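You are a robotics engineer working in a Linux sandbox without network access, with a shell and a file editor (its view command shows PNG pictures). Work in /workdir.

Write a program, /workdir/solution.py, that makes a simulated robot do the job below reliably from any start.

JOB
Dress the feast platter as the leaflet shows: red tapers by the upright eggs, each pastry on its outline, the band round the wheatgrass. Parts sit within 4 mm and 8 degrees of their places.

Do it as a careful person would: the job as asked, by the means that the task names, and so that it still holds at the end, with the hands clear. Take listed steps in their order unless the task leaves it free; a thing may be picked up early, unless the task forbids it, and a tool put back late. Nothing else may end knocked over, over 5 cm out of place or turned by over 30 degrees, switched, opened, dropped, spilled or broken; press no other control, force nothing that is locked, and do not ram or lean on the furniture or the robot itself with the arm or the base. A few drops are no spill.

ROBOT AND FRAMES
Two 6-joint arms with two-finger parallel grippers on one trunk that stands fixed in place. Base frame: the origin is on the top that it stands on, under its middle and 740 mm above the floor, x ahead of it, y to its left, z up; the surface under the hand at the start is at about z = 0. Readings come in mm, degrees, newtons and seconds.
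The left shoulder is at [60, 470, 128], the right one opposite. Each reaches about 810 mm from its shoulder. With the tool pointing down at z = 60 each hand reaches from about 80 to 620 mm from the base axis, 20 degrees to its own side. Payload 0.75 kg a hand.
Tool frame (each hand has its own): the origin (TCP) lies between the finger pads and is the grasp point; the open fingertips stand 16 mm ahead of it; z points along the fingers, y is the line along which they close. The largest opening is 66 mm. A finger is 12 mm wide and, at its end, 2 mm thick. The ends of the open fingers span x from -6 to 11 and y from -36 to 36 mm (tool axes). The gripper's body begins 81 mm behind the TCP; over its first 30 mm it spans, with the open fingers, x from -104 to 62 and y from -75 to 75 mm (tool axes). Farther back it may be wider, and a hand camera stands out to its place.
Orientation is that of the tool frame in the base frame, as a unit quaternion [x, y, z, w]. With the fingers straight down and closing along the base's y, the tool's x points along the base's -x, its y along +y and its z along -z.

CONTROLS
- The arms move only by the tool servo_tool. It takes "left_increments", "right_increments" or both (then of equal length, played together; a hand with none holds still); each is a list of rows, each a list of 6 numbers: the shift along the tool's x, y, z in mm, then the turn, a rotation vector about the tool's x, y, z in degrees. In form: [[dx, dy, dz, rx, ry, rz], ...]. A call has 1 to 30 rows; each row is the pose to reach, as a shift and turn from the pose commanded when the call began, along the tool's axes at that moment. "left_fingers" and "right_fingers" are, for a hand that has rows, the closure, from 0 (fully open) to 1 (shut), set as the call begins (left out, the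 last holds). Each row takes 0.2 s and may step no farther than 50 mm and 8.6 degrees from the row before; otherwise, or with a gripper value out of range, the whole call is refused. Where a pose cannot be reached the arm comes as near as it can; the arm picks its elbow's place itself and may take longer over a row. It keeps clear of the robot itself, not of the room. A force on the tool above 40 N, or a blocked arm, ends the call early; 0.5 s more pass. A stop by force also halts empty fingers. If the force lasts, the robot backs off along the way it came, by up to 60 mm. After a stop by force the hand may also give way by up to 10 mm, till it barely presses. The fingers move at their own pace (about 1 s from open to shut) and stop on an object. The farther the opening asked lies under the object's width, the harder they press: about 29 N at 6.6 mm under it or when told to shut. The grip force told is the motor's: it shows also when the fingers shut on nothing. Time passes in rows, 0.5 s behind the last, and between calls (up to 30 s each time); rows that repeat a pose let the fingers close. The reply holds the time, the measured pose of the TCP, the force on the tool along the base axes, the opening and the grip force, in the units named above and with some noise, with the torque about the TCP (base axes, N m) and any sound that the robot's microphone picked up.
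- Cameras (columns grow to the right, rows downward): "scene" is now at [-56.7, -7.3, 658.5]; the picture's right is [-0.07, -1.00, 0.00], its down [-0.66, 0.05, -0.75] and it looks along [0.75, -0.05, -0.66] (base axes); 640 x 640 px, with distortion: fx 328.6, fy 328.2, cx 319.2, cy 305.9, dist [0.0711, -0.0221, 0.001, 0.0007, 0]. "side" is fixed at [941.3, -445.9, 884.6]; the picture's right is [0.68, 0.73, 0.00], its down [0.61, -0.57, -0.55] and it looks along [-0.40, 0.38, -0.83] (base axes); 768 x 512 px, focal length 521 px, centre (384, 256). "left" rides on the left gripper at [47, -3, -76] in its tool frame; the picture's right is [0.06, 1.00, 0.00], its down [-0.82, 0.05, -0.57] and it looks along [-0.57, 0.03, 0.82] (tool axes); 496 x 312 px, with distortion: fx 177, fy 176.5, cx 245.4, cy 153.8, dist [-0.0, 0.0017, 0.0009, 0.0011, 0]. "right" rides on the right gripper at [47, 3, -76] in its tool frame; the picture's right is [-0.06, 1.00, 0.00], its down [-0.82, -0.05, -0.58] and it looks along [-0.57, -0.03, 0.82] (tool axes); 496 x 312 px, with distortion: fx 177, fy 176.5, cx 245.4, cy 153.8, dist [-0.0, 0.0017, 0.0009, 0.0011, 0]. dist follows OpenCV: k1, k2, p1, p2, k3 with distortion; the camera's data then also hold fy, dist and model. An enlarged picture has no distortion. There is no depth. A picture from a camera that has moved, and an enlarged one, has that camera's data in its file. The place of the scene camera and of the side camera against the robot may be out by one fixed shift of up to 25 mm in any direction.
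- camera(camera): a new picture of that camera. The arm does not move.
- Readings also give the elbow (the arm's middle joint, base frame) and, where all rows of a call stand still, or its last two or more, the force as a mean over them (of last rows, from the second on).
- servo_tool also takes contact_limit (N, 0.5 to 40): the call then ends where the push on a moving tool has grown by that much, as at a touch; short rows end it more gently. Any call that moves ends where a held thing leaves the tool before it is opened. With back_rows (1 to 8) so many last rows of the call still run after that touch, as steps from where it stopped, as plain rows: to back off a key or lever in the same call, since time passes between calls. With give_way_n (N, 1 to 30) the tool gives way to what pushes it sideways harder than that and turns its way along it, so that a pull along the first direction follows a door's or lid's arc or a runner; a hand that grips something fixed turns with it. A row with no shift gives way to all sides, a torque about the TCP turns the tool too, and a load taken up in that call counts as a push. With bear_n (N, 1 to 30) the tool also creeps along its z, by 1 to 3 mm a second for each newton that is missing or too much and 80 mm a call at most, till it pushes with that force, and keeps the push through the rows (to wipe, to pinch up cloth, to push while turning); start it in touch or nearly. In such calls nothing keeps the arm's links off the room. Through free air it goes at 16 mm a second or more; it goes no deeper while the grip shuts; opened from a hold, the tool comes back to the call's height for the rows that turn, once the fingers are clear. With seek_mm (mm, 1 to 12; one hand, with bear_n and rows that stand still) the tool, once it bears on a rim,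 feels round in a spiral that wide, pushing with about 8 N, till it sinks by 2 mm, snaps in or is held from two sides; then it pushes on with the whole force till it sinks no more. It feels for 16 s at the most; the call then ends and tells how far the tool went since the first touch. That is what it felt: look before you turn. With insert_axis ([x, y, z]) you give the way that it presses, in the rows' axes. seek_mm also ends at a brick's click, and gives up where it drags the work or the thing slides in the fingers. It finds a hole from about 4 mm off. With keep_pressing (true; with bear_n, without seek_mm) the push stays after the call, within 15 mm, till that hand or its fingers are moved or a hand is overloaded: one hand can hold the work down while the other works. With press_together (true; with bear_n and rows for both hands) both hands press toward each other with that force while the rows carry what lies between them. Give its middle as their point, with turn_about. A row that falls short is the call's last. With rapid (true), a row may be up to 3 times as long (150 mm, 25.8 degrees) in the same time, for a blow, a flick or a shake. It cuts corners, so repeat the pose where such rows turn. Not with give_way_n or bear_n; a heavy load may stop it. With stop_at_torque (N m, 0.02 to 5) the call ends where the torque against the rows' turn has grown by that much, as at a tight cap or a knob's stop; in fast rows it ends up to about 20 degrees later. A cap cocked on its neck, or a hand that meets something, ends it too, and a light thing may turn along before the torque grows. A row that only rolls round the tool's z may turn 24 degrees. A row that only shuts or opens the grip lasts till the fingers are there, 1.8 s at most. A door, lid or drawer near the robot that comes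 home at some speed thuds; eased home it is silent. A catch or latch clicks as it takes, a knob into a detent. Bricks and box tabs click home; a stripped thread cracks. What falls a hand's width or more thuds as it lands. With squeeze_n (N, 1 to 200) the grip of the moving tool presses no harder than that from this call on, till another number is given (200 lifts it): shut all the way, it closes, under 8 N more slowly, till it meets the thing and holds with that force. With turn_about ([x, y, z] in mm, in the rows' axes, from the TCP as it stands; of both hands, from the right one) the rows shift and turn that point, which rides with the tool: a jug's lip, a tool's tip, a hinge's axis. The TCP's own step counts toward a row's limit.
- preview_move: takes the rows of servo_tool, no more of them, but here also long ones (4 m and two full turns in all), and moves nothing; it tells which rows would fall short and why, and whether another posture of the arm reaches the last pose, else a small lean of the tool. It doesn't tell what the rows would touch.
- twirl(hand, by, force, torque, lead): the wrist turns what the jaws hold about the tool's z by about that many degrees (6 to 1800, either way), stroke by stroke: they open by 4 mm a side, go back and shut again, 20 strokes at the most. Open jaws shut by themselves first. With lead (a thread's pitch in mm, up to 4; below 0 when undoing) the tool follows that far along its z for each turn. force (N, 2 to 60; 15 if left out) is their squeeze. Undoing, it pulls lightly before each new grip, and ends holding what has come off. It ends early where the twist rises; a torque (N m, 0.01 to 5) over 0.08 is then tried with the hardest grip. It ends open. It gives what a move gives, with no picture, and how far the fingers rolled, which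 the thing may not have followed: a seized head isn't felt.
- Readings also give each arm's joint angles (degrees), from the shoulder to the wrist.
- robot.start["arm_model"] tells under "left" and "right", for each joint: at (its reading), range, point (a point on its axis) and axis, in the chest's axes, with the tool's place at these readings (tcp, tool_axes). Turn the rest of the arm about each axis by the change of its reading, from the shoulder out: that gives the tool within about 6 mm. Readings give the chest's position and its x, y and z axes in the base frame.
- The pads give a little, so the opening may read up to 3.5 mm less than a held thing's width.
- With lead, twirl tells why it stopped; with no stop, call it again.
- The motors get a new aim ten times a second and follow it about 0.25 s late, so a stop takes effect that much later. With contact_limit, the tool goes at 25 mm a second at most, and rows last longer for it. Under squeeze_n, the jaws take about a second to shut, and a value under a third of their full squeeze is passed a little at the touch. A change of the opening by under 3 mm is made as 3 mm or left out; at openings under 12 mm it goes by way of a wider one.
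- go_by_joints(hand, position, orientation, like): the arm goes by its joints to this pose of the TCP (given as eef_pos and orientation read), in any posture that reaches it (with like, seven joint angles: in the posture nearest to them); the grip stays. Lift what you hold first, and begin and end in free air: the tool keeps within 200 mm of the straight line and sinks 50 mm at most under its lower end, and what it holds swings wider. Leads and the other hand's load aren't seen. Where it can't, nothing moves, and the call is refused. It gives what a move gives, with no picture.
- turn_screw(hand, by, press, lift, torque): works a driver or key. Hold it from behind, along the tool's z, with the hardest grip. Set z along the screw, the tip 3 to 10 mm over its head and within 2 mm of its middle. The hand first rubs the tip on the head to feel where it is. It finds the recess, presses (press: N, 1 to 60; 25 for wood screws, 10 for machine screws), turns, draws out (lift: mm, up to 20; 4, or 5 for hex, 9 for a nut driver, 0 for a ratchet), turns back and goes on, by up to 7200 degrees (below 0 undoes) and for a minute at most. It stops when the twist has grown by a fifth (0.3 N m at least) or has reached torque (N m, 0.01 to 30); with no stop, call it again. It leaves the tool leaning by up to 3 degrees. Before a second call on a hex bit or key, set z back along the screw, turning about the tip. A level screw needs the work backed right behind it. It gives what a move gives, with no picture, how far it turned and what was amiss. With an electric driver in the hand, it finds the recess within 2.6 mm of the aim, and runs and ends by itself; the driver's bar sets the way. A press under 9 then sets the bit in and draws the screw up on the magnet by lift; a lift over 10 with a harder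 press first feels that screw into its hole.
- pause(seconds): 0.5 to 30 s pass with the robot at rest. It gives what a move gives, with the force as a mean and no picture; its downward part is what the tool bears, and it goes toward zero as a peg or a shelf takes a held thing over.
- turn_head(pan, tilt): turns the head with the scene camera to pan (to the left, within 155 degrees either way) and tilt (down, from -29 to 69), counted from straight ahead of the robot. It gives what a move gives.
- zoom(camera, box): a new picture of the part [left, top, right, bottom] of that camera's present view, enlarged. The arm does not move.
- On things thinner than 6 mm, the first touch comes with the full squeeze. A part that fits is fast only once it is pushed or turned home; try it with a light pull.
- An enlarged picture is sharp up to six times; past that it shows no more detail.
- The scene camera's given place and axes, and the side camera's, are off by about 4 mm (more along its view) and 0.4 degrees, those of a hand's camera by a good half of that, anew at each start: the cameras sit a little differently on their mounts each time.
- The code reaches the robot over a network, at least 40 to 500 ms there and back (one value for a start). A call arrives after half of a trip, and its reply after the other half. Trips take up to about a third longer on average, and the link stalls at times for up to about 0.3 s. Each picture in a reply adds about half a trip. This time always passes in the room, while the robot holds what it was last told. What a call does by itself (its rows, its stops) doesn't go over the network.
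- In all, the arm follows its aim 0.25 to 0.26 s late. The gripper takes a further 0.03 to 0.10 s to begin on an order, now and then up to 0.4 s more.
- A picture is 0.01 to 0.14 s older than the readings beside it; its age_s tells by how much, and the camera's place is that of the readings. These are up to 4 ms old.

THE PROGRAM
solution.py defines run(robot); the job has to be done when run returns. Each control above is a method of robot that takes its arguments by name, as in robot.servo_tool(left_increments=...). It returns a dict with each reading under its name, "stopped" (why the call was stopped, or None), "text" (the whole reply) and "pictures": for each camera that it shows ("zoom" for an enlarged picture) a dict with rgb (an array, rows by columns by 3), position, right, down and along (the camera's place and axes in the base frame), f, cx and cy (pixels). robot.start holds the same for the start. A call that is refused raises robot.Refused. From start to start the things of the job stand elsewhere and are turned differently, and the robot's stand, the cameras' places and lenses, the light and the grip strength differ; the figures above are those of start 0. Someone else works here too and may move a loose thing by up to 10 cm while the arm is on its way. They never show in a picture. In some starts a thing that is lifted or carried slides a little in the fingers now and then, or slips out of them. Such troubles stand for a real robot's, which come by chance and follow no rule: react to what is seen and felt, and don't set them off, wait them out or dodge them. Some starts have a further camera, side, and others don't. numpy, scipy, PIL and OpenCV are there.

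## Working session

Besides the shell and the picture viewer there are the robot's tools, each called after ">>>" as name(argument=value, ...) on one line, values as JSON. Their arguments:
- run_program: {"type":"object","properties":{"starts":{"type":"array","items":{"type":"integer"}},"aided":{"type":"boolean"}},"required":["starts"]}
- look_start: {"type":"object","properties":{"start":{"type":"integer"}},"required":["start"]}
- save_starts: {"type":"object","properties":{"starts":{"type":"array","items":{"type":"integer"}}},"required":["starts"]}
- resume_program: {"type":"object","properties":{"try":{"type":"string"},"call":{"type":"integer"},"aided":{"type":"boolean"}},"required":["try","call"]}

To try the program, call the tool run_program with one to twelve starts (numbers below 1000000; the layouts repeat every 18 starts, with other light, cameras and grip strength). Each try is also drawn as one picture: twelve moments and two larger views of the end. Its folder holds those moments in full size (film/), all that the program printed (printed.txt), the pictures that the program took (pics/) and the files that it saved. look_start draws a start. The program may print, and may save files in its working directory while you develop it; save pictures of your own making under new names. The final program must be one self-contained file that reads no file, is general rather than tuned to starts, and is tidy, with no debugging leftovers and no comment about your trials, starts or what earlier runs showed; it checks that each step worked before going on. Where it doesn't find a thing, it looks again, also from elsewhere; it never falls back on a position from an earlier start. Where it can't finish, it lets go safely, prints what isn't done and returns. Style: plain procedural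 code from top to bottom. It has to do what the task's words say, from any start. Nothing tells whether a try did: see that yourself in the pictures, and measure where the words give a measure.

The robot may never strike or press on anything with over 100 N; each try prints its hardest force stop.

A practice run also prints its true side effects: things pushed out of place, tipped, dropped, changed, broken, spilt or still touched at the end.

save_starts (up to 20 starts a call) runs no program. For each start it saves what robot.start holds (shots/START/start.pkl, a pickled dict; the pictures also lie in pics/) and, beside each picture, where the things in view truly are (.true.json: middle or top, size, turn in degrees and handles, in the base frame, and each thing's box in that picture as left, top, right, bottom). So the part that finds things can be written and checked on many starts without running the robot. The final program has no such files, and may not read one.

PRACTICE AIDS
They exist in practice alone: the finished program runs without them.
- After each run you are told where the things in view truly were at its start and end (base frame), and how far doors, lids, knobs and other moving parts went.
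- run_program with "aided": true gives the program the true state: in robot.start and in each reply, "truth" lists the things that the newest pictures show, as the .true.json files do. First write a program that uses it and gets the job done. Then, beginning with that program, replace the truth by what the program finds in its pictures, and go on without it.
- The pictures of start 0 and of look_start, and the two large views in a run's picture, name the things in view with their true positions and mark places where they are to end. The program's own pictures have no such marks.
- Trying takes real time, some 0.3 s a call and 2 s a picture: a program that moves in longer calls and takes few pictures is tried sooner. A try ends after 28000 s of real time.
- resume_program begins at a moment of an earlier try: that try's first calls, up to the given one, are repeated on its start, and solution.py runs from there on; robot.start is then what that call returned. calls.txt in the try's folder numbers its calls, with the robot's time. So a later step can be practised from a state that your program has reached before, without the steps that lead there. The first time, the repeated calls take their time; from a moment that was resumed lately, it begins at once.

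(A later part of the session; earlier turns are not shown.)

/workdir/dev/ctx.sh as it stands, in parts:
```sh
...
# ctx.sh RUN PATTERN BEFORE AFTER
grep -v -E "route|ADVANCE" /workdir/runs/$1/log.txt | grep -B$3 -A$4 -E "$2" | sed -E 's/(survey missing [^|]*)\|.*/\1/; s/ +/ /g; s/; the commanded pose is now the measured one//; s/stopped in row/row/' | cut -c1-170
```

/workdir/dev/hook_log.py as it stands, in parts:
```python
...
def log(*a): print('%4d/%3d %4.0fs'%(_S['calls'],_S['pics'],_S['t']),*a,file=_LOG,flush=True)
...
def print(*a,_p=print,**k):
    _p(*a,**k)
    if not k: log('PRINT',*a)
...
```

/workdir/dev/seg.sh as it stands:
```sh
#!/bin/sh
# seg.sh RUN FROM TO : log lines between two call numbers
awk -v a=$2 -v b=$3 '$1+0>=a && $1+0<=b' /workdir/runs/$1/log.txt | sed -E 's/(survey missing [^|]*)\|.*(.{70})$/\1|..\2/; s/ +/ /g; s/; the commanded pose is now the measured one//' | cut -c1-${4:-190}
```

```bash
cd /workdir && dev/seg.sh 019_start10 823 990 170 | grep -v -E "survey|ADVANCE"; echo; dev/seg.sh 019_start15 731 820 170 | grep -v -E "survey|ADVANCE"
```

```text
 823/302 1573s plan shekerbura [690.4 207.3 11.4] None
 826/303 1583s inspect change [-7.3 -5.3 -1.5 -3.3 1.7 12.8] 
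 826/303 1583s plan shekerbura [698. 208.5 6.3] None
 829/303 1599s PINCH shekerbura [698. 208.5 6.3] yaw 162 tilt 23 axis -139 lean 41 open 66
 830/303 1600s settle [-0.4 1. 0.8] n 0 F [ 2.8 -1. 3.4]
 836/303 1607s settle [0.9 0.1 1.1] n 5 F [11.9 -3.5 0.2]
 837/303 1615s fingers {'left': (0.0, 18.2, 2.7)}
 839/303 1620s fingers {'left': (66.0, 65.9, 0.1)}
 845/306 1629s admit shekerbura [694.1 226. -0.1] yaw 164 tilt 2 a 0.80
 845/306 1629s plan shekerbura [694.1 226. -0.1] None
 848/307 1645s inspect change [-1.5 -0.4 -0.6 -0. 1.8 -0.1] 
 848/307 1645s plan shekerbura [695.6 225.9 -0.7] None
 848/307 1645s PRINT Trouble: no way was found to move the shekerbura
 849/307 1649s fingers {'left': (66.0, 65.9, 0.0)}
 855/309 1659s plan shekerbura [695.6 225.9 -0.7] None
 855/309 1659s PRINT Trouble: no way was found to move the shekerbura
 859/311 1663s plan shekerbura [695.6 225.9 -0.7] None
 861/312 1671s inspect change [1.8 0.5 1.5 0.1 0.4 0. ] 
 861/312 1671s plan shekerbura [693.7 225.9 0.8] None
 861/312 1671s PRINT Trouble: no way was found to move the shekerbura
 862/312 1674s fingers {'left': (66.0, 65.9, 0.0)}
 867/314 1682s PRINT Trouble: the shekerbura is not as it seemed
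 874/319 1686s admit shekerbura [690.5 218.6 0.1] yaw -16 tilt 2 a 0.53
 874/319 1686s plan shekerbura [690.5 218.6 0.1] None
 876/320 1711s inspect change [ -1.5 7.9 2. -5.5 4.9 -175.6] 
 876/320 1711s plan shekerbura [691.2 226.5 2.2] None
 877/320 1719s PINCH shekerbura [691.2 226.5 2.2] yaw 168 tilt 6 axis 108 lean 43 open 66
 879/320 1721s settle [-0.6 1. -1.2] n 1 F [-3.9 1.9 -0.2]
 882/320 1725s settle [ 0.1 0.6 -0.6] n 2 F [ 0.9 -0.7 -0.6]
 883/320 1733s fingers {'left': (0.0, 36.2, 3.5)}
 884/320 1735s fingers {'left': (66.0, 65.9, 0.0)}
 900/333 1744s admit shekerbura [690.9 215.4 -0.1] yaw 156 tilt 1 a 0.59
 900/333 1744s plan shekerbura [690.9 215.4 -0.1] None
 903/334 1824s inspect change [-1.5 -8.2 -0.6 0.6 3. -0. ] 
 903/334 1824s plan shekerbura [695.6 222.2 -0.7] None
 904/334 1827s PINCH shekerbura [695.6 222.2 -0.7] yaw 156 tilt 2 axis -85 lean 42 open 66
 905/334 1828s settle [ 0.6 0.4 -1.8] n 0 F [-4.7 1.6 2.2]
 907/334 1831s settle [ 0.2 0.2 -0.3] n 1 F [-10.7 5.4 1.1]
 908/334 1838s fingers {'left': (0.0, 37.1, 2.4)}
 909/334 1841s fingers {'left': (66.0, 65.9, 0.0)}
 918/339 1852s admit shekerbura [692.4 214.2 -0.1] yaw 150 tilt 2 a 0.69
 918/339 1852s plan shekerbura [692.4 214.2 -0.1] None
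 920/340 1877s inspect change [ 0.5 -3. 1.4 0.8 1. -0.3] 
 920/340 1877s plan shekerbura [693.4 217.1 1.4] None
 921/340 1880s PINCH shekerbura [693.4 217.1 1.4] yaw 150 tilt 0 axis 105 lean 31 open 66
 922/340 1881s settle [0.6 1.3 0.9] n 0 F [ 3.6 -1.3 3.9]
 924/340 1884s settle [-0.5 0.1 -0.5] n 1 F [-3.5 1.8 -0.1]
 925/340 1888s fingers {'left': (0.0, 38.1, 1.9)}
 926/340 1891s fingers {'left': (66.0, 65.9, 0.0)}
 932/343 1899s admit shekerbura [694.9 214.7 -0. ] yaw 139 tilt 1 a 0.83
 932/343 1899s plan shekerbura [694.9 214.7 -0. ] ('lean 49 50 open 66 66 final 0', [[5.6, 4.8, 0.3, 2.3], [4.2, 4.2, 0.3, 0.3]])
 934/344 1913s inspect change [ 0.8 2. 1.3 0.2 -0.8 -0.5] 
 934/344 1913s plan shekerbura [693. 213.8 1.3] ('lean 49 50 open 66 66 final 0', [[4.3, 4.8, 0.3, 2.3], [4.2, 4.2, 0.3, 0.3]])
 936/344 1918s settle [0.8 0.6 1.6] n 0 F [ 2. -0.6 3.1]
 940/344 1922s settle [-0.7 -0.3 -0.9] n 3 F [-7. 4.5 -1.8]
 941/344 1926s fingers {'left': (0.0, 37.8, 2.3)}
 942/344 1928s STOPPED stopped in row 4 (left hand): the held thing left the tool
 942/344 1928s PRINT Trouble: a move was stopped: stopped in row 4 (left hand): the held thing left the tool
 943/344 1930s fingers {'left': (0.0, 0.0, 0.1)}
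 944/344 1932s fingers {'left': (10.0, 9.9, 0.0)}
 950/347 1940s admit shekerbura [696.8 216.4 -0. ] yaw 126 tilt 1 a 0.83
 950/347 1940s plan shekerbura [696.8 216.4 -0. ] ('lean 34 35 open 66 66 final 0', [[2.9, 1.9, 1.4, 1.8], [3.9, 3.9, 0.3, 0.3]])
 952/348 1953s inspect change [ 0.4 0.9 1.2 -0.1 0. -0.2] 
 952/348 1953s plan shekerbura [695.8 216.2 1.2] ('lean 34 35 open 66 66 final 0', [[2.4, 1.9, 1.4, 1.8], [3.9, 3.9, 0.3, 0.3]])
 954/348 1957s settle [-0.4 -1.1 1. ] n 0 F [16.3 -9.4 -1.6]
 955/348 1958s settle [-0.5 -0.6 0.4] n 0 F [ 2.1 -1.3 2. ]
 956/348 1962s fingers {'left': (0.0, 43.2, 2.8)}
 957/348 1964s STOPPED stopped in row 4 (left hand): the held thing left the tool
 957/348 1964s PRINT Trouble: a move was stopped: stopped in row 4 (left hand): the held thing left the tool
 958/348 1966s fingers {'left': (0.0, 0.0, 3.4)}
 959/348 1968s fingers {'left': (10.0, 9.9, 0.1)}
 965/351 1976s admit shekerbura [694.5 217.3 -0.1] yaw -61 tilt 1 a 0.60
 965/351 1976s plan shekerbura [694.5 217.3 -0.1] ('lean 30 30 open 66 66 final 0', [[2.7, 2.0, 0.7, 2.1], [3.9, 3.9, 0.3, 0.3]])
 968/352 1992s inspect change [ 1.4 4.8 -1.1 0.2 0.2 179.3] 
 968/352 1992s plan shekerbura [699.4 218.4 -1.1] ('lean 35 35 open 66 66 final 0', [[3.8, 1.5, 0.7, 2.1], [3.9, 3.9, 0.3, 0.3]])
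 971/352 1997s settle [-0.1 -0.3 -0.3] n 1 F [-11.5 5.4 -0.9]
 974/352 2000s settle [-0.2 -0.3 1. ] n 2 F [-5.7 3.3 0.3]
 975/352 2004s fingers {'left': (0.0, 40.6, 3.8)}
 976/352 2007s STOPPED stopped in row 5 (left hand): the held thing left the tool
 976/352 2007s PRINT Trouble: a move was stopped: stopped in row 5 (left hand): the held thing left the tool
 977/352 2009s fingers {'left': (0.0, 0.0, 3.0)}
 978/352 2011s fingers {'left': (10.0, 9.9, 0.1)}
 985/355 2022s admit shekerbura [697.8 218.3 -0.1] yaw -63 tilt 1 a 0.63
 990/356 2042s settle [-0.4 0.7 -0. ] n 1 F [-3.1 3.2 0. ]

 731/287 1270s plan shekerbura [662.5 330.3 -0.1] ('lean 36 36 open 66 66 final 0', [[3.8, 2.5, 0.2, 0.8], [5.1, 5.1, 0.3, 0.3]])
 733/288 1278s inspect change [ 0.2 -1.2 -0.2 0.5 -1.4 -0.5] 
 733/288 1278s plan shekerbura [662.3 331.5 -0.2] ('lean 41 41 open 66 66 final 0', [[5.4, 2.9, 0.2, 0.8], [5.1, 5.1, 0.3, 0.3]])
 735/288 1282s settle [-0.1 1.3 1.2] n 0 F [ 4.6 -0.6 2.6]
 737/288 1285s settle [ 0.3 0.6 -0.4] n 1 F [6.3 0.6 1.5]
 738/288 1289s fingers {'left': (0.0, 37.8, 2.8)}
 739/288 1291s STOPPED stopped in row 4 (left hand): the held thing left the tool
 739/288 1291s PRINT Trouble: a move was stopped: stopped in row 4 (left hand): the held thing left the tool
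 740/288 1292s fingers {'left': (0.0, 0.4, 0.0)}
 741/288 1294s fingers {'left': (10.4, 10.5, 0.0)}
 746/290 1300s admit shekerbura [659.1 330. -0.1] yaw -172 tilt 1 a 0.83
 746/290 1300s plan shekerbura [659.1 330. -0.1] ('lean 26 27 open 66 66 final 1', [[3.7, 4.7], [5.1, 5.1]])
 748/291 1309s inspect change [ 0.1 -2.7 1.5 -1. -0.5 0.3] 
 748/291 1309s plan shekerbura [658.6 332.7 1.4] ('lean 39 40 open 66 55 final 1', [[5.3, 1.9], [1.0, 1.0]])
 755/291 1320s settle [ 0.6 -0.7 2.6] n 5 F [8.8 0.6 0.7]
 756/291 1322s settle [ 0.2 -0.9 0.4] n 0 F [-0.3 0.3 2.6]
 757/291 1329s fingers {'left': (0.0, 39.3, 1.9)}
 760/293 1331s held l0.10/0.9 s0.14/0.6 l0.11/0.9 l0.17/0.1 s0.15/0.6 gap 17.2 moved [ 0. -0. 0.] [ 0. -0. -0.] 
 760/293 1331s plan shekerbura [658.9 335.2 38.5] ('lean 39 41 open None 49 final 1', [[0.0, 1.9], [0.0, 0.0]])
 760/293 1331s route 34 rows top 81
 763/294 1340s PRINT Trouble: the shekerbura is not in the hand
 764/294 1342s fingers {'left': (0.0, 0.0, 2.4)}
 765/294 1344s fingers {'left': (10.0, 10.1, 0.1)}
 770/296 1351s admit shekerbura [658.9 330.2 -0.1] yaw -172 tilt 1 a 0.83
 770/296 1351s plan shekerbura [658.9 330.2 -0.1] ('lean 27 27 open 66 66 final 1', [[3.7, 5.3], [5.1, 5.1]])
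 772/297 1361s inspect change [-0.7 -0.7 0.2 0.6 0.8 -0.2] 
 772/297 1361s plan shekerbura [659.5 331. 0.1] ('lean 27 27 open 66 66 final 1', [[2.6, 5.3], [5.1, 5.1]])
 775/297 1367s settle [-0.3 -0.9 -0.8] n 1 F [ 9.7 -0.7 -0.1]
 780/297 1372s settle [-0.6 0.3 0.3] n 4 F [-0.3 0.9 0.2]
 781/297 1377s fingers {'left': (0.0, 37.6, 4.5)}
 782/297 1379s STOPPED stopped in row 5 (left hand): the held thing left the tool
 782/297 1379s PRINT Trouble: a move was stopped: stopped in row 5 (left hand): the held thing left the tool
 783/297 1381s fingers {'left': (0.0, 0.0, 2.0)}
 784/297 1383s fingers {'left': (10.0, 10.1, 0.1)}
 789/299 1391s admit shekerbura [658.7 328.2 -0.1] yaw -161 tilt 1 a 0.82
 789/299 1391s plan shekerbura [658.7 328.2 -0.1] ('lean 32 31 open 55 55 final 1', [[3.1, 2.8], [3.7, 3.7]])
 791/300 1400s inspect change [-1. -1.3 -0. -0.2 0.8 0.4] 
 791/300 1400s plan shekerbura [659.2 329.8 -0.2] ('lean 32 31 open 55 55 final 1', [[2.3, 2.8], [3.7, 3.7]])
 794/300 1405s settle [-0.5 -1.3 1.1] n 1 F [-9.1 0.1 0. ]
 797/300 1409s settle [ 0.3 0.4 -0.6] n 2 F [-5.1 1.3 -2. ]
 798/300 1412s fingers {'left': (0.0, 34.2, 3.1)}
 799/300 1415s STOPPED stopped in row 4 (left hand): the held thing left the tool
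 799/300 1415s PRINT Trouble: a move was stopped: stopped in row 4 (left hand): the held thing left the tool
 800/300 1416s fingers {'left': (0.0, 0.0, 0.7)}
 801/300 1418s fingers {'left': (10.0, 10.1, 0.0)}
 806/302 1424s admit shekerbura [658.2 326. -0.1] yaw -153 tilt 2 a 0.84
 806/302 1424s plan shekerbura [658.2 326. -0.1] ('lean 28 27 open 55 55 final 1', [[5.4, 2.3], [3.7, 3.7]])
 808/303 1434s inspect change [-1.4 -1. -0.2 -0.6 1.6 1. ] 
 808/303 1434s plan shekerbura [659. 327.5 -0.4] ('lean 27 27 open 55 55 final 1', [[4.2, 2.3], [3.7, 3.7]])
 810/303 1438s settle [ 0.5 -0.4 -0.3] n 0 F [ 2.6 -0.6 2.5]
 811/303 1440s settle [-0.4 -0.4 -0.2] n 0 F [-0.6 -0.2 2.6]
 812/303 1443s fingers {'left': (0.0, 37.0, 1.8)}
 815/305 1445s held SLID l0.41/1.0 s0.24/0.3 l0.80/1.0 l0.80/1.0 s0.46/0.3 gap 37.0 moved [-1.6 -1.3 1.7] [-1.1 -1.6 -4.1] 
 815/305 1445s plan shekerbura [659.5 325.2 33. ] ('lean 26 26 open None 44 final 1', [[0.0, 3.8], [0.0, 0.0]])
 815/305 1445s route 35 rows top 94
 820/308 1455s held l0.81/1.0 s0.77/0.3 gap 37.0 moved [ 0.5 -0.7 0.3] [-0.2 0.1 -0. ] 
```

```bash
cd /workdir && cat > dev/takes.py <<'E'
# every pastry take: grip cost class, outcome
import sys,re,ast
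for d in sys.argv[1:]:
    L=open(d+'/log.txt').read().split('\n')
    for i,l in enumerate(L):
        if " fingers {'left': (0.0," in l and 'right' not in l and 'settle' in L[i-1]:
            p=[x for x in L[max(0,i-6):i] if ' plan ' in x or 'PINCH' in x]
            if not p or 'PINCH' in p[-1] or 'None' in p[-1][-6:]: continue
            p=p[-1]; c=ast.literal_eval(p[p.index("('lean"):]); res='?'
            for x in L[i+1:i+60]:
                if 'Trouble' in x: res='FAIL '+x.split('Trouble:')[1][:40]; break
                if 'fingers' in x: res='ok'; break
            if c[1][1][0]>0.5 or res!='ok': print(d[-11:],l.split('/')[0],p.split('plan')[1].split('(')[0],c[0][:24],'extra',c[1][1][0],'gap',l.split(',')[1],res)
E
python3 dev/takes.py runs/019_start* | sort -k3,3 -s; echo; python3 dev/takes.py runs/017_start* runs/016_start* | grep shek | cut -c1-150; for s in 10 15 14 6; do grep -A12 NUDGE runs/017_start$s/log.txt | grep -E "NUDGE|admit|PRINT" | cut -c1-150 | head -8; done
```

```text
019_start13  448  pakhlava [384.8 345.   10.5]  lean 10 10 open 53.2 53. extra 1.2 gap  35.4 ok
019_start15  453  pakhlava [416.8 191.   10.3]  lean 9 10 open 53.2 53.2 extra 1.2 gap  35.3 ok
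019_start15  583  pakhlava [688.8 182.    0.2]  lean 46 46 open 53.2 53. extra 4.2 gap  34.6 ok
019_start16  557  pakhlava [663.8 194.4   6.5]  lean 29 35 open 53.2 47. extra 1.3 gap  33.9 ok
019_start16  580  pakhlava [690.3 278.6   0.1]  lean 23 22 open 53.2 53. extra 4.2 gap  37.8 FAIL  a move was stopped: stopped in row 3 (l
/019_start2  811  pakhlava [699.8 318.8   0.1]  lean 25 25 open 53.2 47. extra 1.3 gap  34.3 ok
/019_start9  698  pakhlava [643.5 191.6   8.2]  lean 48 55 open 64.2 53. extra 0.3 gap  34.0 FAIL  no way was found to move the pakhlava
019_start10  941  shekerbura [693.  213.8   1.3]  lean 49 50 open 66 66 fi extra 4.2 gap  37.8 FAIL  a move was stopped: stopped in row 4 (l
019_start10  956  shekerbura [695.8 216.2   1.2]  lean 34 35 open 66 66 fi extra 3.9 gap  43.2 FAIL  a move was stopped: stopped in row 4 (l
019_start10  975  shekerbura [699.4 218.4  -1.1]  lean 35 35 open 66 66 fi extra 3.9 gap  40.6 FAIL  a move was stopped: stopped in row 5 (l
019_start12  980  shekerbura [634.9 218.2   7.6]  lean 37 45 open 66 66 fi extra 4.2 gap  34.2 ok
019_start13  752  shekerbura [675.9 239.7   0.5]  lean 37 36 open 55 49 fi extra 1.2 gap  33.7 ok
019_start15  664  shekerbura [620.9 200.5   9. ]  lean 27 25 open 66 66 fi extra 4.2 gap  37.6 ok
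019_start15  738  shekerbura [662.3 331.5  -0.2]  lean 41 41 open 66 66 fi extra 5.1 gap  37.8 FAIL  a move was stopped: stopped in row 4 (l
019_start15  757  shekerbura [658.6 332.7   1.4]  lean 39 40 open 66 55 fi extra 1.0 gap  39.3 FAIL  the shekerbura is not in the hand
019_start15  781  shekerbura [659.5 331.    0.1]  lean 27 27 open 66 66 fi extra 5.1 gap  37.6 FAIL  a move was stopped: stopped in row 5 (l
019_start15  798  shekerbura [659.2 329.8  -0.2]  lean 32 31 open 55 55 fi extra 3.7 gap  34.2 FAIL  a move was stopped: stopped in row 4 (l
019_start15  812  shekerbura [659.  327.5  -0.4]  lean 27 27 open 55 55 fi extra 3.7 gap  37.0 ok
/019_start4  731  shekerbura [680.3 332.7  -0.3]  lean 26 25 open 66 66 fi extra 3.9 gap  37.5 ok
/019_start5  894  shekerbura [683.8 281.4  -0.2]  lean 37 35 open 66 66 fi extra 4.2 gap  37.4 ok
/019_start6  900  shekerbura [695.7 248.4   0.1]  lean 36 35 open 66 66 fi extra 3.9 gap  36.7 ok
/019_start9  882  shekerbura [656.9 297.3   6.7]  lean 30 40 open 66 66 fi extra 2.8 gap  37.8 FAIL  the shekerbura is not in the hand

017_start16  746  shekerbura [563.2 176.5  10.7]  lean 10 11 open 55 49 fi extra 0.3 gap  34.4 FAIL  the shekerbura slipped out
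/016_start0  996  shekerbura [680.5 175.8   0.5]  lean 40 40 open 66 66 fi extra 0.5 gap  37.1 FAIL  no way was found to move the shekerbura
016_start11 1021  shekerbura [663.8 408.4   7.7]  lean 16 24 open 55 55 fi extra 0.0 gap  35.4 FAIL  no way was found to move the shekerbura
016_start12  914  shekerbura [635.3 218.    8.1]  lean 41 48 open 66 66 fi extra 2.2 gap  26.2 FAIL  the shekerbura is not in the hand
016_start12  934  shekerbura [638.  215.4   8. ]  lean 39 48 open 66 66 fi extra 2.9 gap  34.4 ok
016_start13  740  shekerbura [675.6 239.7   0.6]  lean 26 24 open 55 66 fi extra 0.8 gap  37.4 ok
/016_start2  848  shekerbura [577.9 354.6  10.4]  lean 25 24 open 66 55 fi extra 0.8 gap  37.1 FAIL  a move was stopped: stopped in row 6 (l
/016_start4  637  shekerbura [587.1 284.3  10.8]  lean 7 5 open 55 49 fina extra 0.3 gap  35.5 FAIL  no way was found to move the shekerbura
/016_start4  767  shekerbura [599.9 213.6  12.5]  lean 28 24 open 66 55 fi extra 0.8 gap  36.8 ok
/016_start4  828  shekerbura [680.7 332.5   0.1]  lean 33 32 open 66 66 fi extra 0.8 gap  37.2 ok
/016_start5  664  shekerbura [604.  289.9  10.8]  lean 7 5 open 55 49 fina extra 0.3 gap  35.5 FAIL  no way was found to move the shekerbura
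/016_start5  787  shekerbura [683.9 281.3   0.6]  lean 33 32 open 66 66 fi extra 1.9 gap  39.0 FAIL  no way was found to move the shekerbura
/016_start5  807  shekerbura [684.8 284.2   0.5]  lean 39 40 open 55 66 fi extra 0.8 gap  35.9 ok
/016_start8  738  shekerbura [658.8 284.7   0.5]  lean 24 24 open 66 66 fi extra 0.8 gap  34.2 ok
/016_start9  773  shekerbura [592.6 368.2  11. ]  lean 8 8 open 55 55 fina extra 1.0 gap  34.4 ok
/016_start9  989  shekerbura [577.  256.5  10.4]  lean 10 9 open 55 55 fin extra 0.3 gap  34.8 FAIL  the shekerbura slipped out
 894/304 1656s  NUDGE shekerbura [690.4 207.4  11.4] yaw 148 -> [717.5 224.6   0. ] yaw -150 tip [657. 192.  17.] [718.9 194.6  17. ] lean 40
 896/305 1663s  NUDGE shekerbura [694.  204.5   6.7] yaw -46 -> [716.1 204.4   0. ] yaw 36 tip [652.7 199.   17. ] [715.4 172.8  17. ] lean 40
 907/308 1690s  admit shekerbura [702.2 209.2  -0.1] yaw 164 tilt 2 a 0.79
 907/308 1690s  NUDGE shekerbura [702.2 209.2  -0.1] yaw 164 -> [712.1 229.7   0. ] yaw -141 tip [682.  174.8  17. ] [731.5 201.   17. ] lean 40
 909/309 1700s  NUDGE shekerbura [702.5 209.4  -0.2] yaw 164 -> [712.2 229.8   0. ] yaw -141 tip [682.3 175.   17. ] [731.7 201.2  17. ] lean 40
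 920/312 1726s  admit shekerbura [713.4 226.9   2.8] yaw -179 tilt 5 a 0.82
 920/312 1726s  NUDGE shekerbura [713.4 226.9   2.8] yaw -179 -> [717.2 236.2   0. ] yaw -148 tip [702.4 189.6   7. ] [730.3 205.4   7. ] lean 40
 922/313 1735s  NUDGE shekerbura [716.4 228.5   1.2] yaw -177 -> [717.1 220.5   0. ] yaw 168 tip [713.1 270.2   6.7] [727.1 256.    6.7] lean 35
 586/232 1064s  NUDGE pakhlava [689.  181.5   0.2] yaw 78 -> [696.9 197.9   0. ] yaw 114 tip [674.2 141.8   6.7] [698.5 171.1   6.7] lean 35
 588/233 1081s  NUDGE pakhlava [688.2 181.4   0.4] yaw 79 -> [696.2 197.7   0. ] yaw 114 tip [673.5 141.6   6.7] [697.7 170.9   6.7] lean 35
 600/236 1114s  admit pakhlava [702.6 196.2   0.1] yaw -81 tilt 0 a 0.66
 704/276 1312s  NUDGE shekerbura [621.5 200.6   9.2] yaw -16 -> [627.2 187.4  10. ] yaw -63 tip [609.9 247.9  15.4] [637.8 213.9  15.4] lean 20
 714/279 1338s  admit shekerbura [622.5 184.9  10. ] yaw -20 tilt 0 a 0.84
 714/279 1338s  NUDGE shekerbura [662.3 330.3  -0.1] yaw 176 -> [668.2 349.3   0. ] yaw -138 tip [649.4 294.3  10.2] [684.5 320.7  10.2] lean 20
 716/280 1352s  NUDGE shekerbura [661.  330.1   1. ] yaw 177 -> [681.3 335.3   0. ] yaw -145 tip [630.6 322.8  15.4] [667.6 314.2  15.4] lean 20
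 730/283 1381s  admit shekerbura [679.6 326.4   0.1] yaw -179 tilt 0 a 0.81
 873/297 1626s  NUDGE shekerbura [701.1 352.9   0.1] yaw 166 -> [698.1 338.    0. ] yaw 124 tip [708.7 394.1   5.8] [730.5 355.9   5.8] lean 25
 875/298 1635s  NUDGE shekerbura [700.9 354.3  -0.1] yaw 166 -> [687.8 336.6   0. ] yaw 114 tip [724.7 394.4   5.8] [729.4 338.6   5.8] lean 25
 885/300 1662s  admit shekerbura [695.3 320.5   0.1] yaw 145 tilt 0 a 0.81
 902/324 1828s  NUDGE shekerbura [694.7 247.7   0.1] yaw -6 -> [703.6 253.4   0. ] yaw 36 tip [665.5 217.6   6.2] [703.3 221.4   6.2] lean 30
 904/325 1837s  NUDGE shekerbura [694.5 248.    0.4] yaw -6 -> [706.3 249.3   0. ] yaw 38 tip [666.8 235.5   6.2] [702.6 222.9   6.2] lean 30
 912/325 1854s PRINT Trouble: the left hand did not get to its place
 918/327 1864s  NUDGE shekerbura [694.5 248.    0.4] yaw -6 -> [712.4 249.3   0. ] yaw 37 tip [667.2 242.7   6.2] [703.  230.2   6.2] lean 30
 920/328 1873s  NUDGE shekerbura [694.5 248.3   0.1] yaw -6 -> [712.5 249.6   0. ] yaw 37 tip [667.3 243.    6.2] [703.1 230.5   6.2] lean 30
 933/331 1901s  admit shekerbura [712.9 249.    0.2] yaw 19 tilt 0 a 0.88
```

```bash
cd /workdir && for s in 2 8 9 6 13; do echo "=== $s"; grep -n -B6 -A3 -E "Trouble: (the|a hand|a move)" runs/019_start$s/log.txt | sed -E 's/(survey missing [^|]*)\|.*/\1/; s/ +/ /g; s/^[0-9]+[-:]//; s/; the commanded pose is now the measured one//' | grep -v -E "fingers \{'(left|right)': \((10|2[56])" | cut -c1-165; done
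```

```text
=== 2
 430/157 855s settle [0.7 0.1 0.7] n 3 F [1. 0.6 0.5]
 431/157 859s fingers {'right': (0.0, 39.6, 6.7)}
 434/159 861s held r0.68/1.0 s0.91/0.5 gap 39.6 moved [-0. 0.2 0.6] [ 0.1 -0.2 0.1] err [-0. 0.5 0.6] tilt 104/102
 434/159 861s plan egg [ 687.5 -273.6 65.1] ('lean 31 34 open None 55 final 0', [[0.0, 1.2, 1.7, 3.8], [0.0, 0.0, 0.0, 0.0]])
 434/159 861s route 25 rows top 78
 435/159 867s STOPPED stopped in row 11 (right hand): the held thing left the tool
 435/159 867s PRINT Trouble: the egg slipped out
 437/159 870s fingers {'right': (0.0, 0.0, 10.0)}
 444/163 878s admit egg [ 592.7 -209.9 26.2] yaw 159 tilt 103 a 0.78
--
 446/164 887s inspect change [-1.5 2.2 0.4 4.7 2.7 1.9] err [0.2 0.1 1.3] tilt 106/101
 446/164 887s plan egg [ 594.2 -208.1 27.6] ('lean 12 16 open 66 66 final 0', [[1.3, 0.4, 1.8, 3.4], [0.6, 0.6, 0.0, 0.0]])
 448/164 892s settle [ 0.1 0.4 -0.2] n 0 F [19.8 10.3 -0.5]
 454/164 900s settle [ 0.4 0.4 -2. ] n 5 F [17.6 9.3 -0.1]
 455/164 904s fingers {'right': (0.0, 44.4, 5.6)}
 456/164 906s STOPPED stopped in row 7 (right hand): the held thing left the tool
 456/164 906s PRINT Trouble: a move was stopped: stopped in row 7 (right hand): the held thing left the tool
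 458/164 909s fingers {'right': (0.0, 0.0, 11.7)}
 465/168 918s admit egg [ 593.6 -209.5 25.8] yaw 153 tilt 102 a 0.75
--
 467/169 927s inspect change [-0.7 0.7 0.5 1.4 1.2 -0.5] err [0.2 0.1 1.2] tilt 103/101
 467/169 927s plan egg [ 594.4 -209.1 26.4] ('lean 14 16 open 66 66 final 0', [[1.8, 0.4, 2.5, 3.6], [0.6, 0.6, 0.0, 0.0]])
 473/169 937s settle [-1. -1. -1.5] n 4 F [12.3 5.8 1.2]
 479/169 944s settle [-1.3 -0.7 -0.4] n 5 F [ 5.3 2.5 -1.1]
 480/169 948s fingers {'right': (0.0, 43.7, 4.2)}
 481/169 950s STOPPED stopped in row 3 (right hand): the held thing left the tool
 481/169 950s PRINT Trouble: a move was stopped: stopped in row 3 (right hand): the held thing left the tool
 483/169 953s fingers {'right': (0.0, 0.0, 19.2)}
 490/173 962s admit egg [ 596.7 -206.1 26. ] yaw 151 tilt 103 a 0.76
--
 530/186 1037s settle [0.2 0.1 0. ] n 2 F [-5.6 -4.1 -0.3]
 531/186 1041s fingers {'right': (0.0, 39.8, 6.2)}
 534/188 1043s held SLID r0.55/1.0 s0.00/0.0 r0.77/1.0 r0.77/1.0 s0.00/0.0 gap 39.8 moved [-1.1 -0. 1.9] [ 0. -1.4 0.1] err [ 0.9 -0.1 -0.8] tilt 100/102
 534/188 1043s plan egg [ 546.7 -337.3 74. ] ('lean 46 54 open None 61 final 1', [[0.0, 6.0], [0.0, 0.0]])
 534/188 1043s route 32 rows top 87
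 535/188 1048s STOPPED stopped in row 11 (right hand): the held thing left the tool
 535/188 1048s PRINT Trouble: the egg slipped out
 537/188 1051s fingers {'right': (0.0, 0.0, 9.8)}
 544/192 1061s admit egg [ 558.9 -281.3 35.8] yaw -28 tilt 102 a 0.89
--
 790/271 1553s held l0.40/1.0 l0.38/1.0 l0.35/1.0 gap 33.5 moved [ 0. -0. 0.] [-0. 0. 0.] err [ 0.8 -0.4 -2.5] tilt 0/4
 790/271 1553s lower 1.5 True [ 0.4 -0.9 0.7] 0.3 deg
 791/271 1556s fingers {'left': (47.2, 47.4, 0.0)}
 796/273 1566s survey missing {} 
 796/273 1566s ADVANCE ('pakhlava',) doubt 0.0
 796/273 1566s plan pakhlava [682.3 343.9 0.1] ('lean 16 16 open 53.2 47.2 final 1', [[1.0, 1.7], [0.3, 0.3]])
 798/274 1573s PRINT Trouble: the pakhlava is not as it seemed
 799/274 1576s fingers {'left': (63.6, 63.6, 0.1)}
 805/277 1583s admit pakhlava [699.6 318.6 0.1] yaw 126 tilt 0 a 0.63
 805/277 1583s survey missing {} 
=== 8
 136/ 64 259s held r0.48/0.7 r0.69/0.7 r0.68/0.7 gap 11.4 moved [-0. 0. -0.] [0. 0. 0.] err [ 1.5 -0.6 0.2] tilt 0/4
 136/ 64 259s lower 4 True [-0.9 -0.4 -1.6] 0.1 deg
 142/ 66 271s survey missing {} 
 142/ 66 271s ADVANCE ('red taper', 'yellow taper') doubt 0.0
 142/ 66 271s plan red taper [ 415.8 -352.4 10. ] ('lean 10 10 open 42 31 final 1', [[0.3, 0.3], [0.0, 0.0]])
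 144/ 67 277s PRINT Trouble: the red taper is not as it seemed
 146/ 67 280s fingers {'right': (52.4, 52.4, 0.1)}
 153/ 72 284s admit red taper [ 372. -433.3 10. ] yaw 12 tilt 0 a 0.80
 153/ 72 284s survey missing {} 
--
 196/ 91 366s held r0.51/0.7 r0.54/0.7 r0.63/0.8 gap 11.0 moved [-0. -0. 0.] [ 0. -0. 0.] err [-0.3 0.3 -0. ] tilt 0/1
 196/ 91 366s lower 4 True [0.2 0.4 1.2] 0.1 deg
 201/ 93 377s survey missing {} 
 201/ 93 377s ADVANCE ('red taper', 'yellow taper') doubt 0.0
 201/ 93 377s plan yellow taper [ 424. -282.9 10. ] ('lean 30 30 open 31 31 final 1', [[1.2, 0.9], [0.5, 0.5]])
 203/ 94 384s PRINT Trouble: the yellow taper is not as it seemed
 205/ 94 388s fingers {'right': (41.0, 41.0, 0.0)}
 212/ 99 394s admit yellow taper [ 423. -432.5 10. ] yaw -3 tilt 0 a 0.81
 212/ 99 394s survey missing {} 
--
 375/154 714s survey missing {} 
 375/154 714s ADVANCE ('egg',) doubt 0.3
 375/154 714s plan egg [ 650.9 -384.2 -0. ] ('lean 15 15 open 61 61 final 1', [[0.6, 0.2], [0.0, 0.0]])
 377/155 720s inspect change [ 0.1 0. 0. -0. -0.3 -5.7] err [ 0.6 0. -0. ] tilt 0/0
 377/155 720s plan egg [ 651. -384.2 0. ] ('lean 15 15 open 61 61 final 1', [[0.2, 0.2], [0.0, 0.0]])
 384/155 730s settle [-3.5 -3.1 -3.3] n 5 F [12.4 2.4 1.3]
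 384/155 730s PRINT Trouble: the right hand did not get to its place
 386/155 734s fingers {'right': (66.0, 66.0, 0.1)}
 393/160 740s survey missing {} 
 393/160 740s ADVANCE ('egg',) doubt 1.3
=== 9
 411/164 697s ADVANCE ('egg',) doubt 0.0
 411/164 697s plan egg [ 675.5 -297.7 26.3] ('lean 26 24 open 66 61 final 0', [[1.0, 0.5, 3.2, 2.4], [0.0, 0.0, 0.0, 0.0]])
 413/165 704s inspect change [-1. -0.2 0.3 -0.4 1.9 -0.7] err [0.3 0. 1.3] tilt 105/101
 413/165 704s plan egg [ 676. -298. 27.2] ('lean 24 24 open 66 61 final 0', [[0.7, 0.5, 3.2, 2.4], [0.0, 0.0, 0.0, 0.0]])
 415/165 708s settle [-0.3 0.6 1.6] n 0 F [3.5 0.9 3.1]
 421/165 714s settle [-1.5 -0.4 -4.8] n 5 F [16.9 3.6 0.4]
 421/165 714s PRINT Trouble: the right hand did not get to its place
 423/165 717s fingers {'right': (66.0, 65.5, 0.1)}
 429/169 723s admit pakhlava [501. 247.7 10.1] yaw 1 tilt 0 a 0.84
 429/169 723s survey missing {} 
--
 882/329 1514s fingers {'left': (0.0, 37.8, 2.0)}
 885/331 1516s held l0.47/1.0 s0.04/0.0 l0.48/1.0 l0.47/0.9 s0.04/0.0 gap 37.8 moved [ 0.7 -0. -0.2] [-0.5 0.3 0.9] 
 885/331 1516s plan shekerbura [657.7 296.7 49.6] ('lean 30 40 open None 66 final 0', [[0.0, 5.3, 1.3, 2.8], [0.0, 0.0, 0.0, 0.0]])
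 885/331 1516s route 32 rows top 63
 886/331 1523s STOPPED stopped in row 26 (left hand): the held thing left the tool
 887/331 1524s route 5 rows top 60
 889/332 1526s PRINT Trouble: the shekerbura is not in the hand
 890/332 1528s fingers {'left': (0.0, 0.0, 25.8)}
 896/334 1535s admit shekerbura [475.9 308.3 10.2] yaw -99 tilt 0 a 0.78
=== 6
 591/229 1186s held l0.52/1.0 l0.57/1.0 l0.57/1.0 gap 33.4 moved [0. 0. 0.] [ 0. -0. 0.] err [ 0.8 -0.3 -2.8] tilt 0/1
 591/229 1186s lower 1.5 True [0.4 0.3 0.5] 0.2 deg
 592/229 1189s fingers {'left': (47.2, 47.3, 0.1)}
 596/231 1197s survey missing {} 
 596/231 1197s ADVANCE ('pakhlava',) doubt 0.0
 596/231 1197s plan pakhlava [502.7 290.4 10.1] ('lean 16 16 open 53.2 53.2 final 1', [[0.8, 0.7], [0.3, 0.3]])
 598/232 1203s PRINT Trouble: the pakhlava is not as it seemed
 599/232 1206s fingers {'left': (63.3, 63.4, 0.1)}
 605/235 1212s admit pakhlava [560.2 242.4 10. ] yaw 5 tilt 0 a 0.64
 605/235 1212s survey missing {} 
=== 13
 709/279 1269s stroke -70 got -67.1 centre [ 0.2 -0.2] [(169, 0), (265, 0)]
 712/280 1280s platter moved [-0.2 1.3 0.5]
 714/280 1283s settle [0.3 0.5 0.3] n 1 F [-2.4 2.6 1.2]
 718/280 1288s settle [-0. 0.3 -1. ] n 4 F [-10.8 -3.1 -2.1]
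 719/280 1290s STOPPED stopped in row 3 (right hand): the held thing left the tool
 719/280 1290s fingers {'left': (0.0, 5.8, 12.9), 'right': (0.0, 0.0, 26.0)}
 719/280 1290s PRINT Trouble: a hand missed the platter's rim
 720/280 1291s fingers {'left': (15.8, 16.0, 0.1)}
 728/282 1308s survey missing {} 
```

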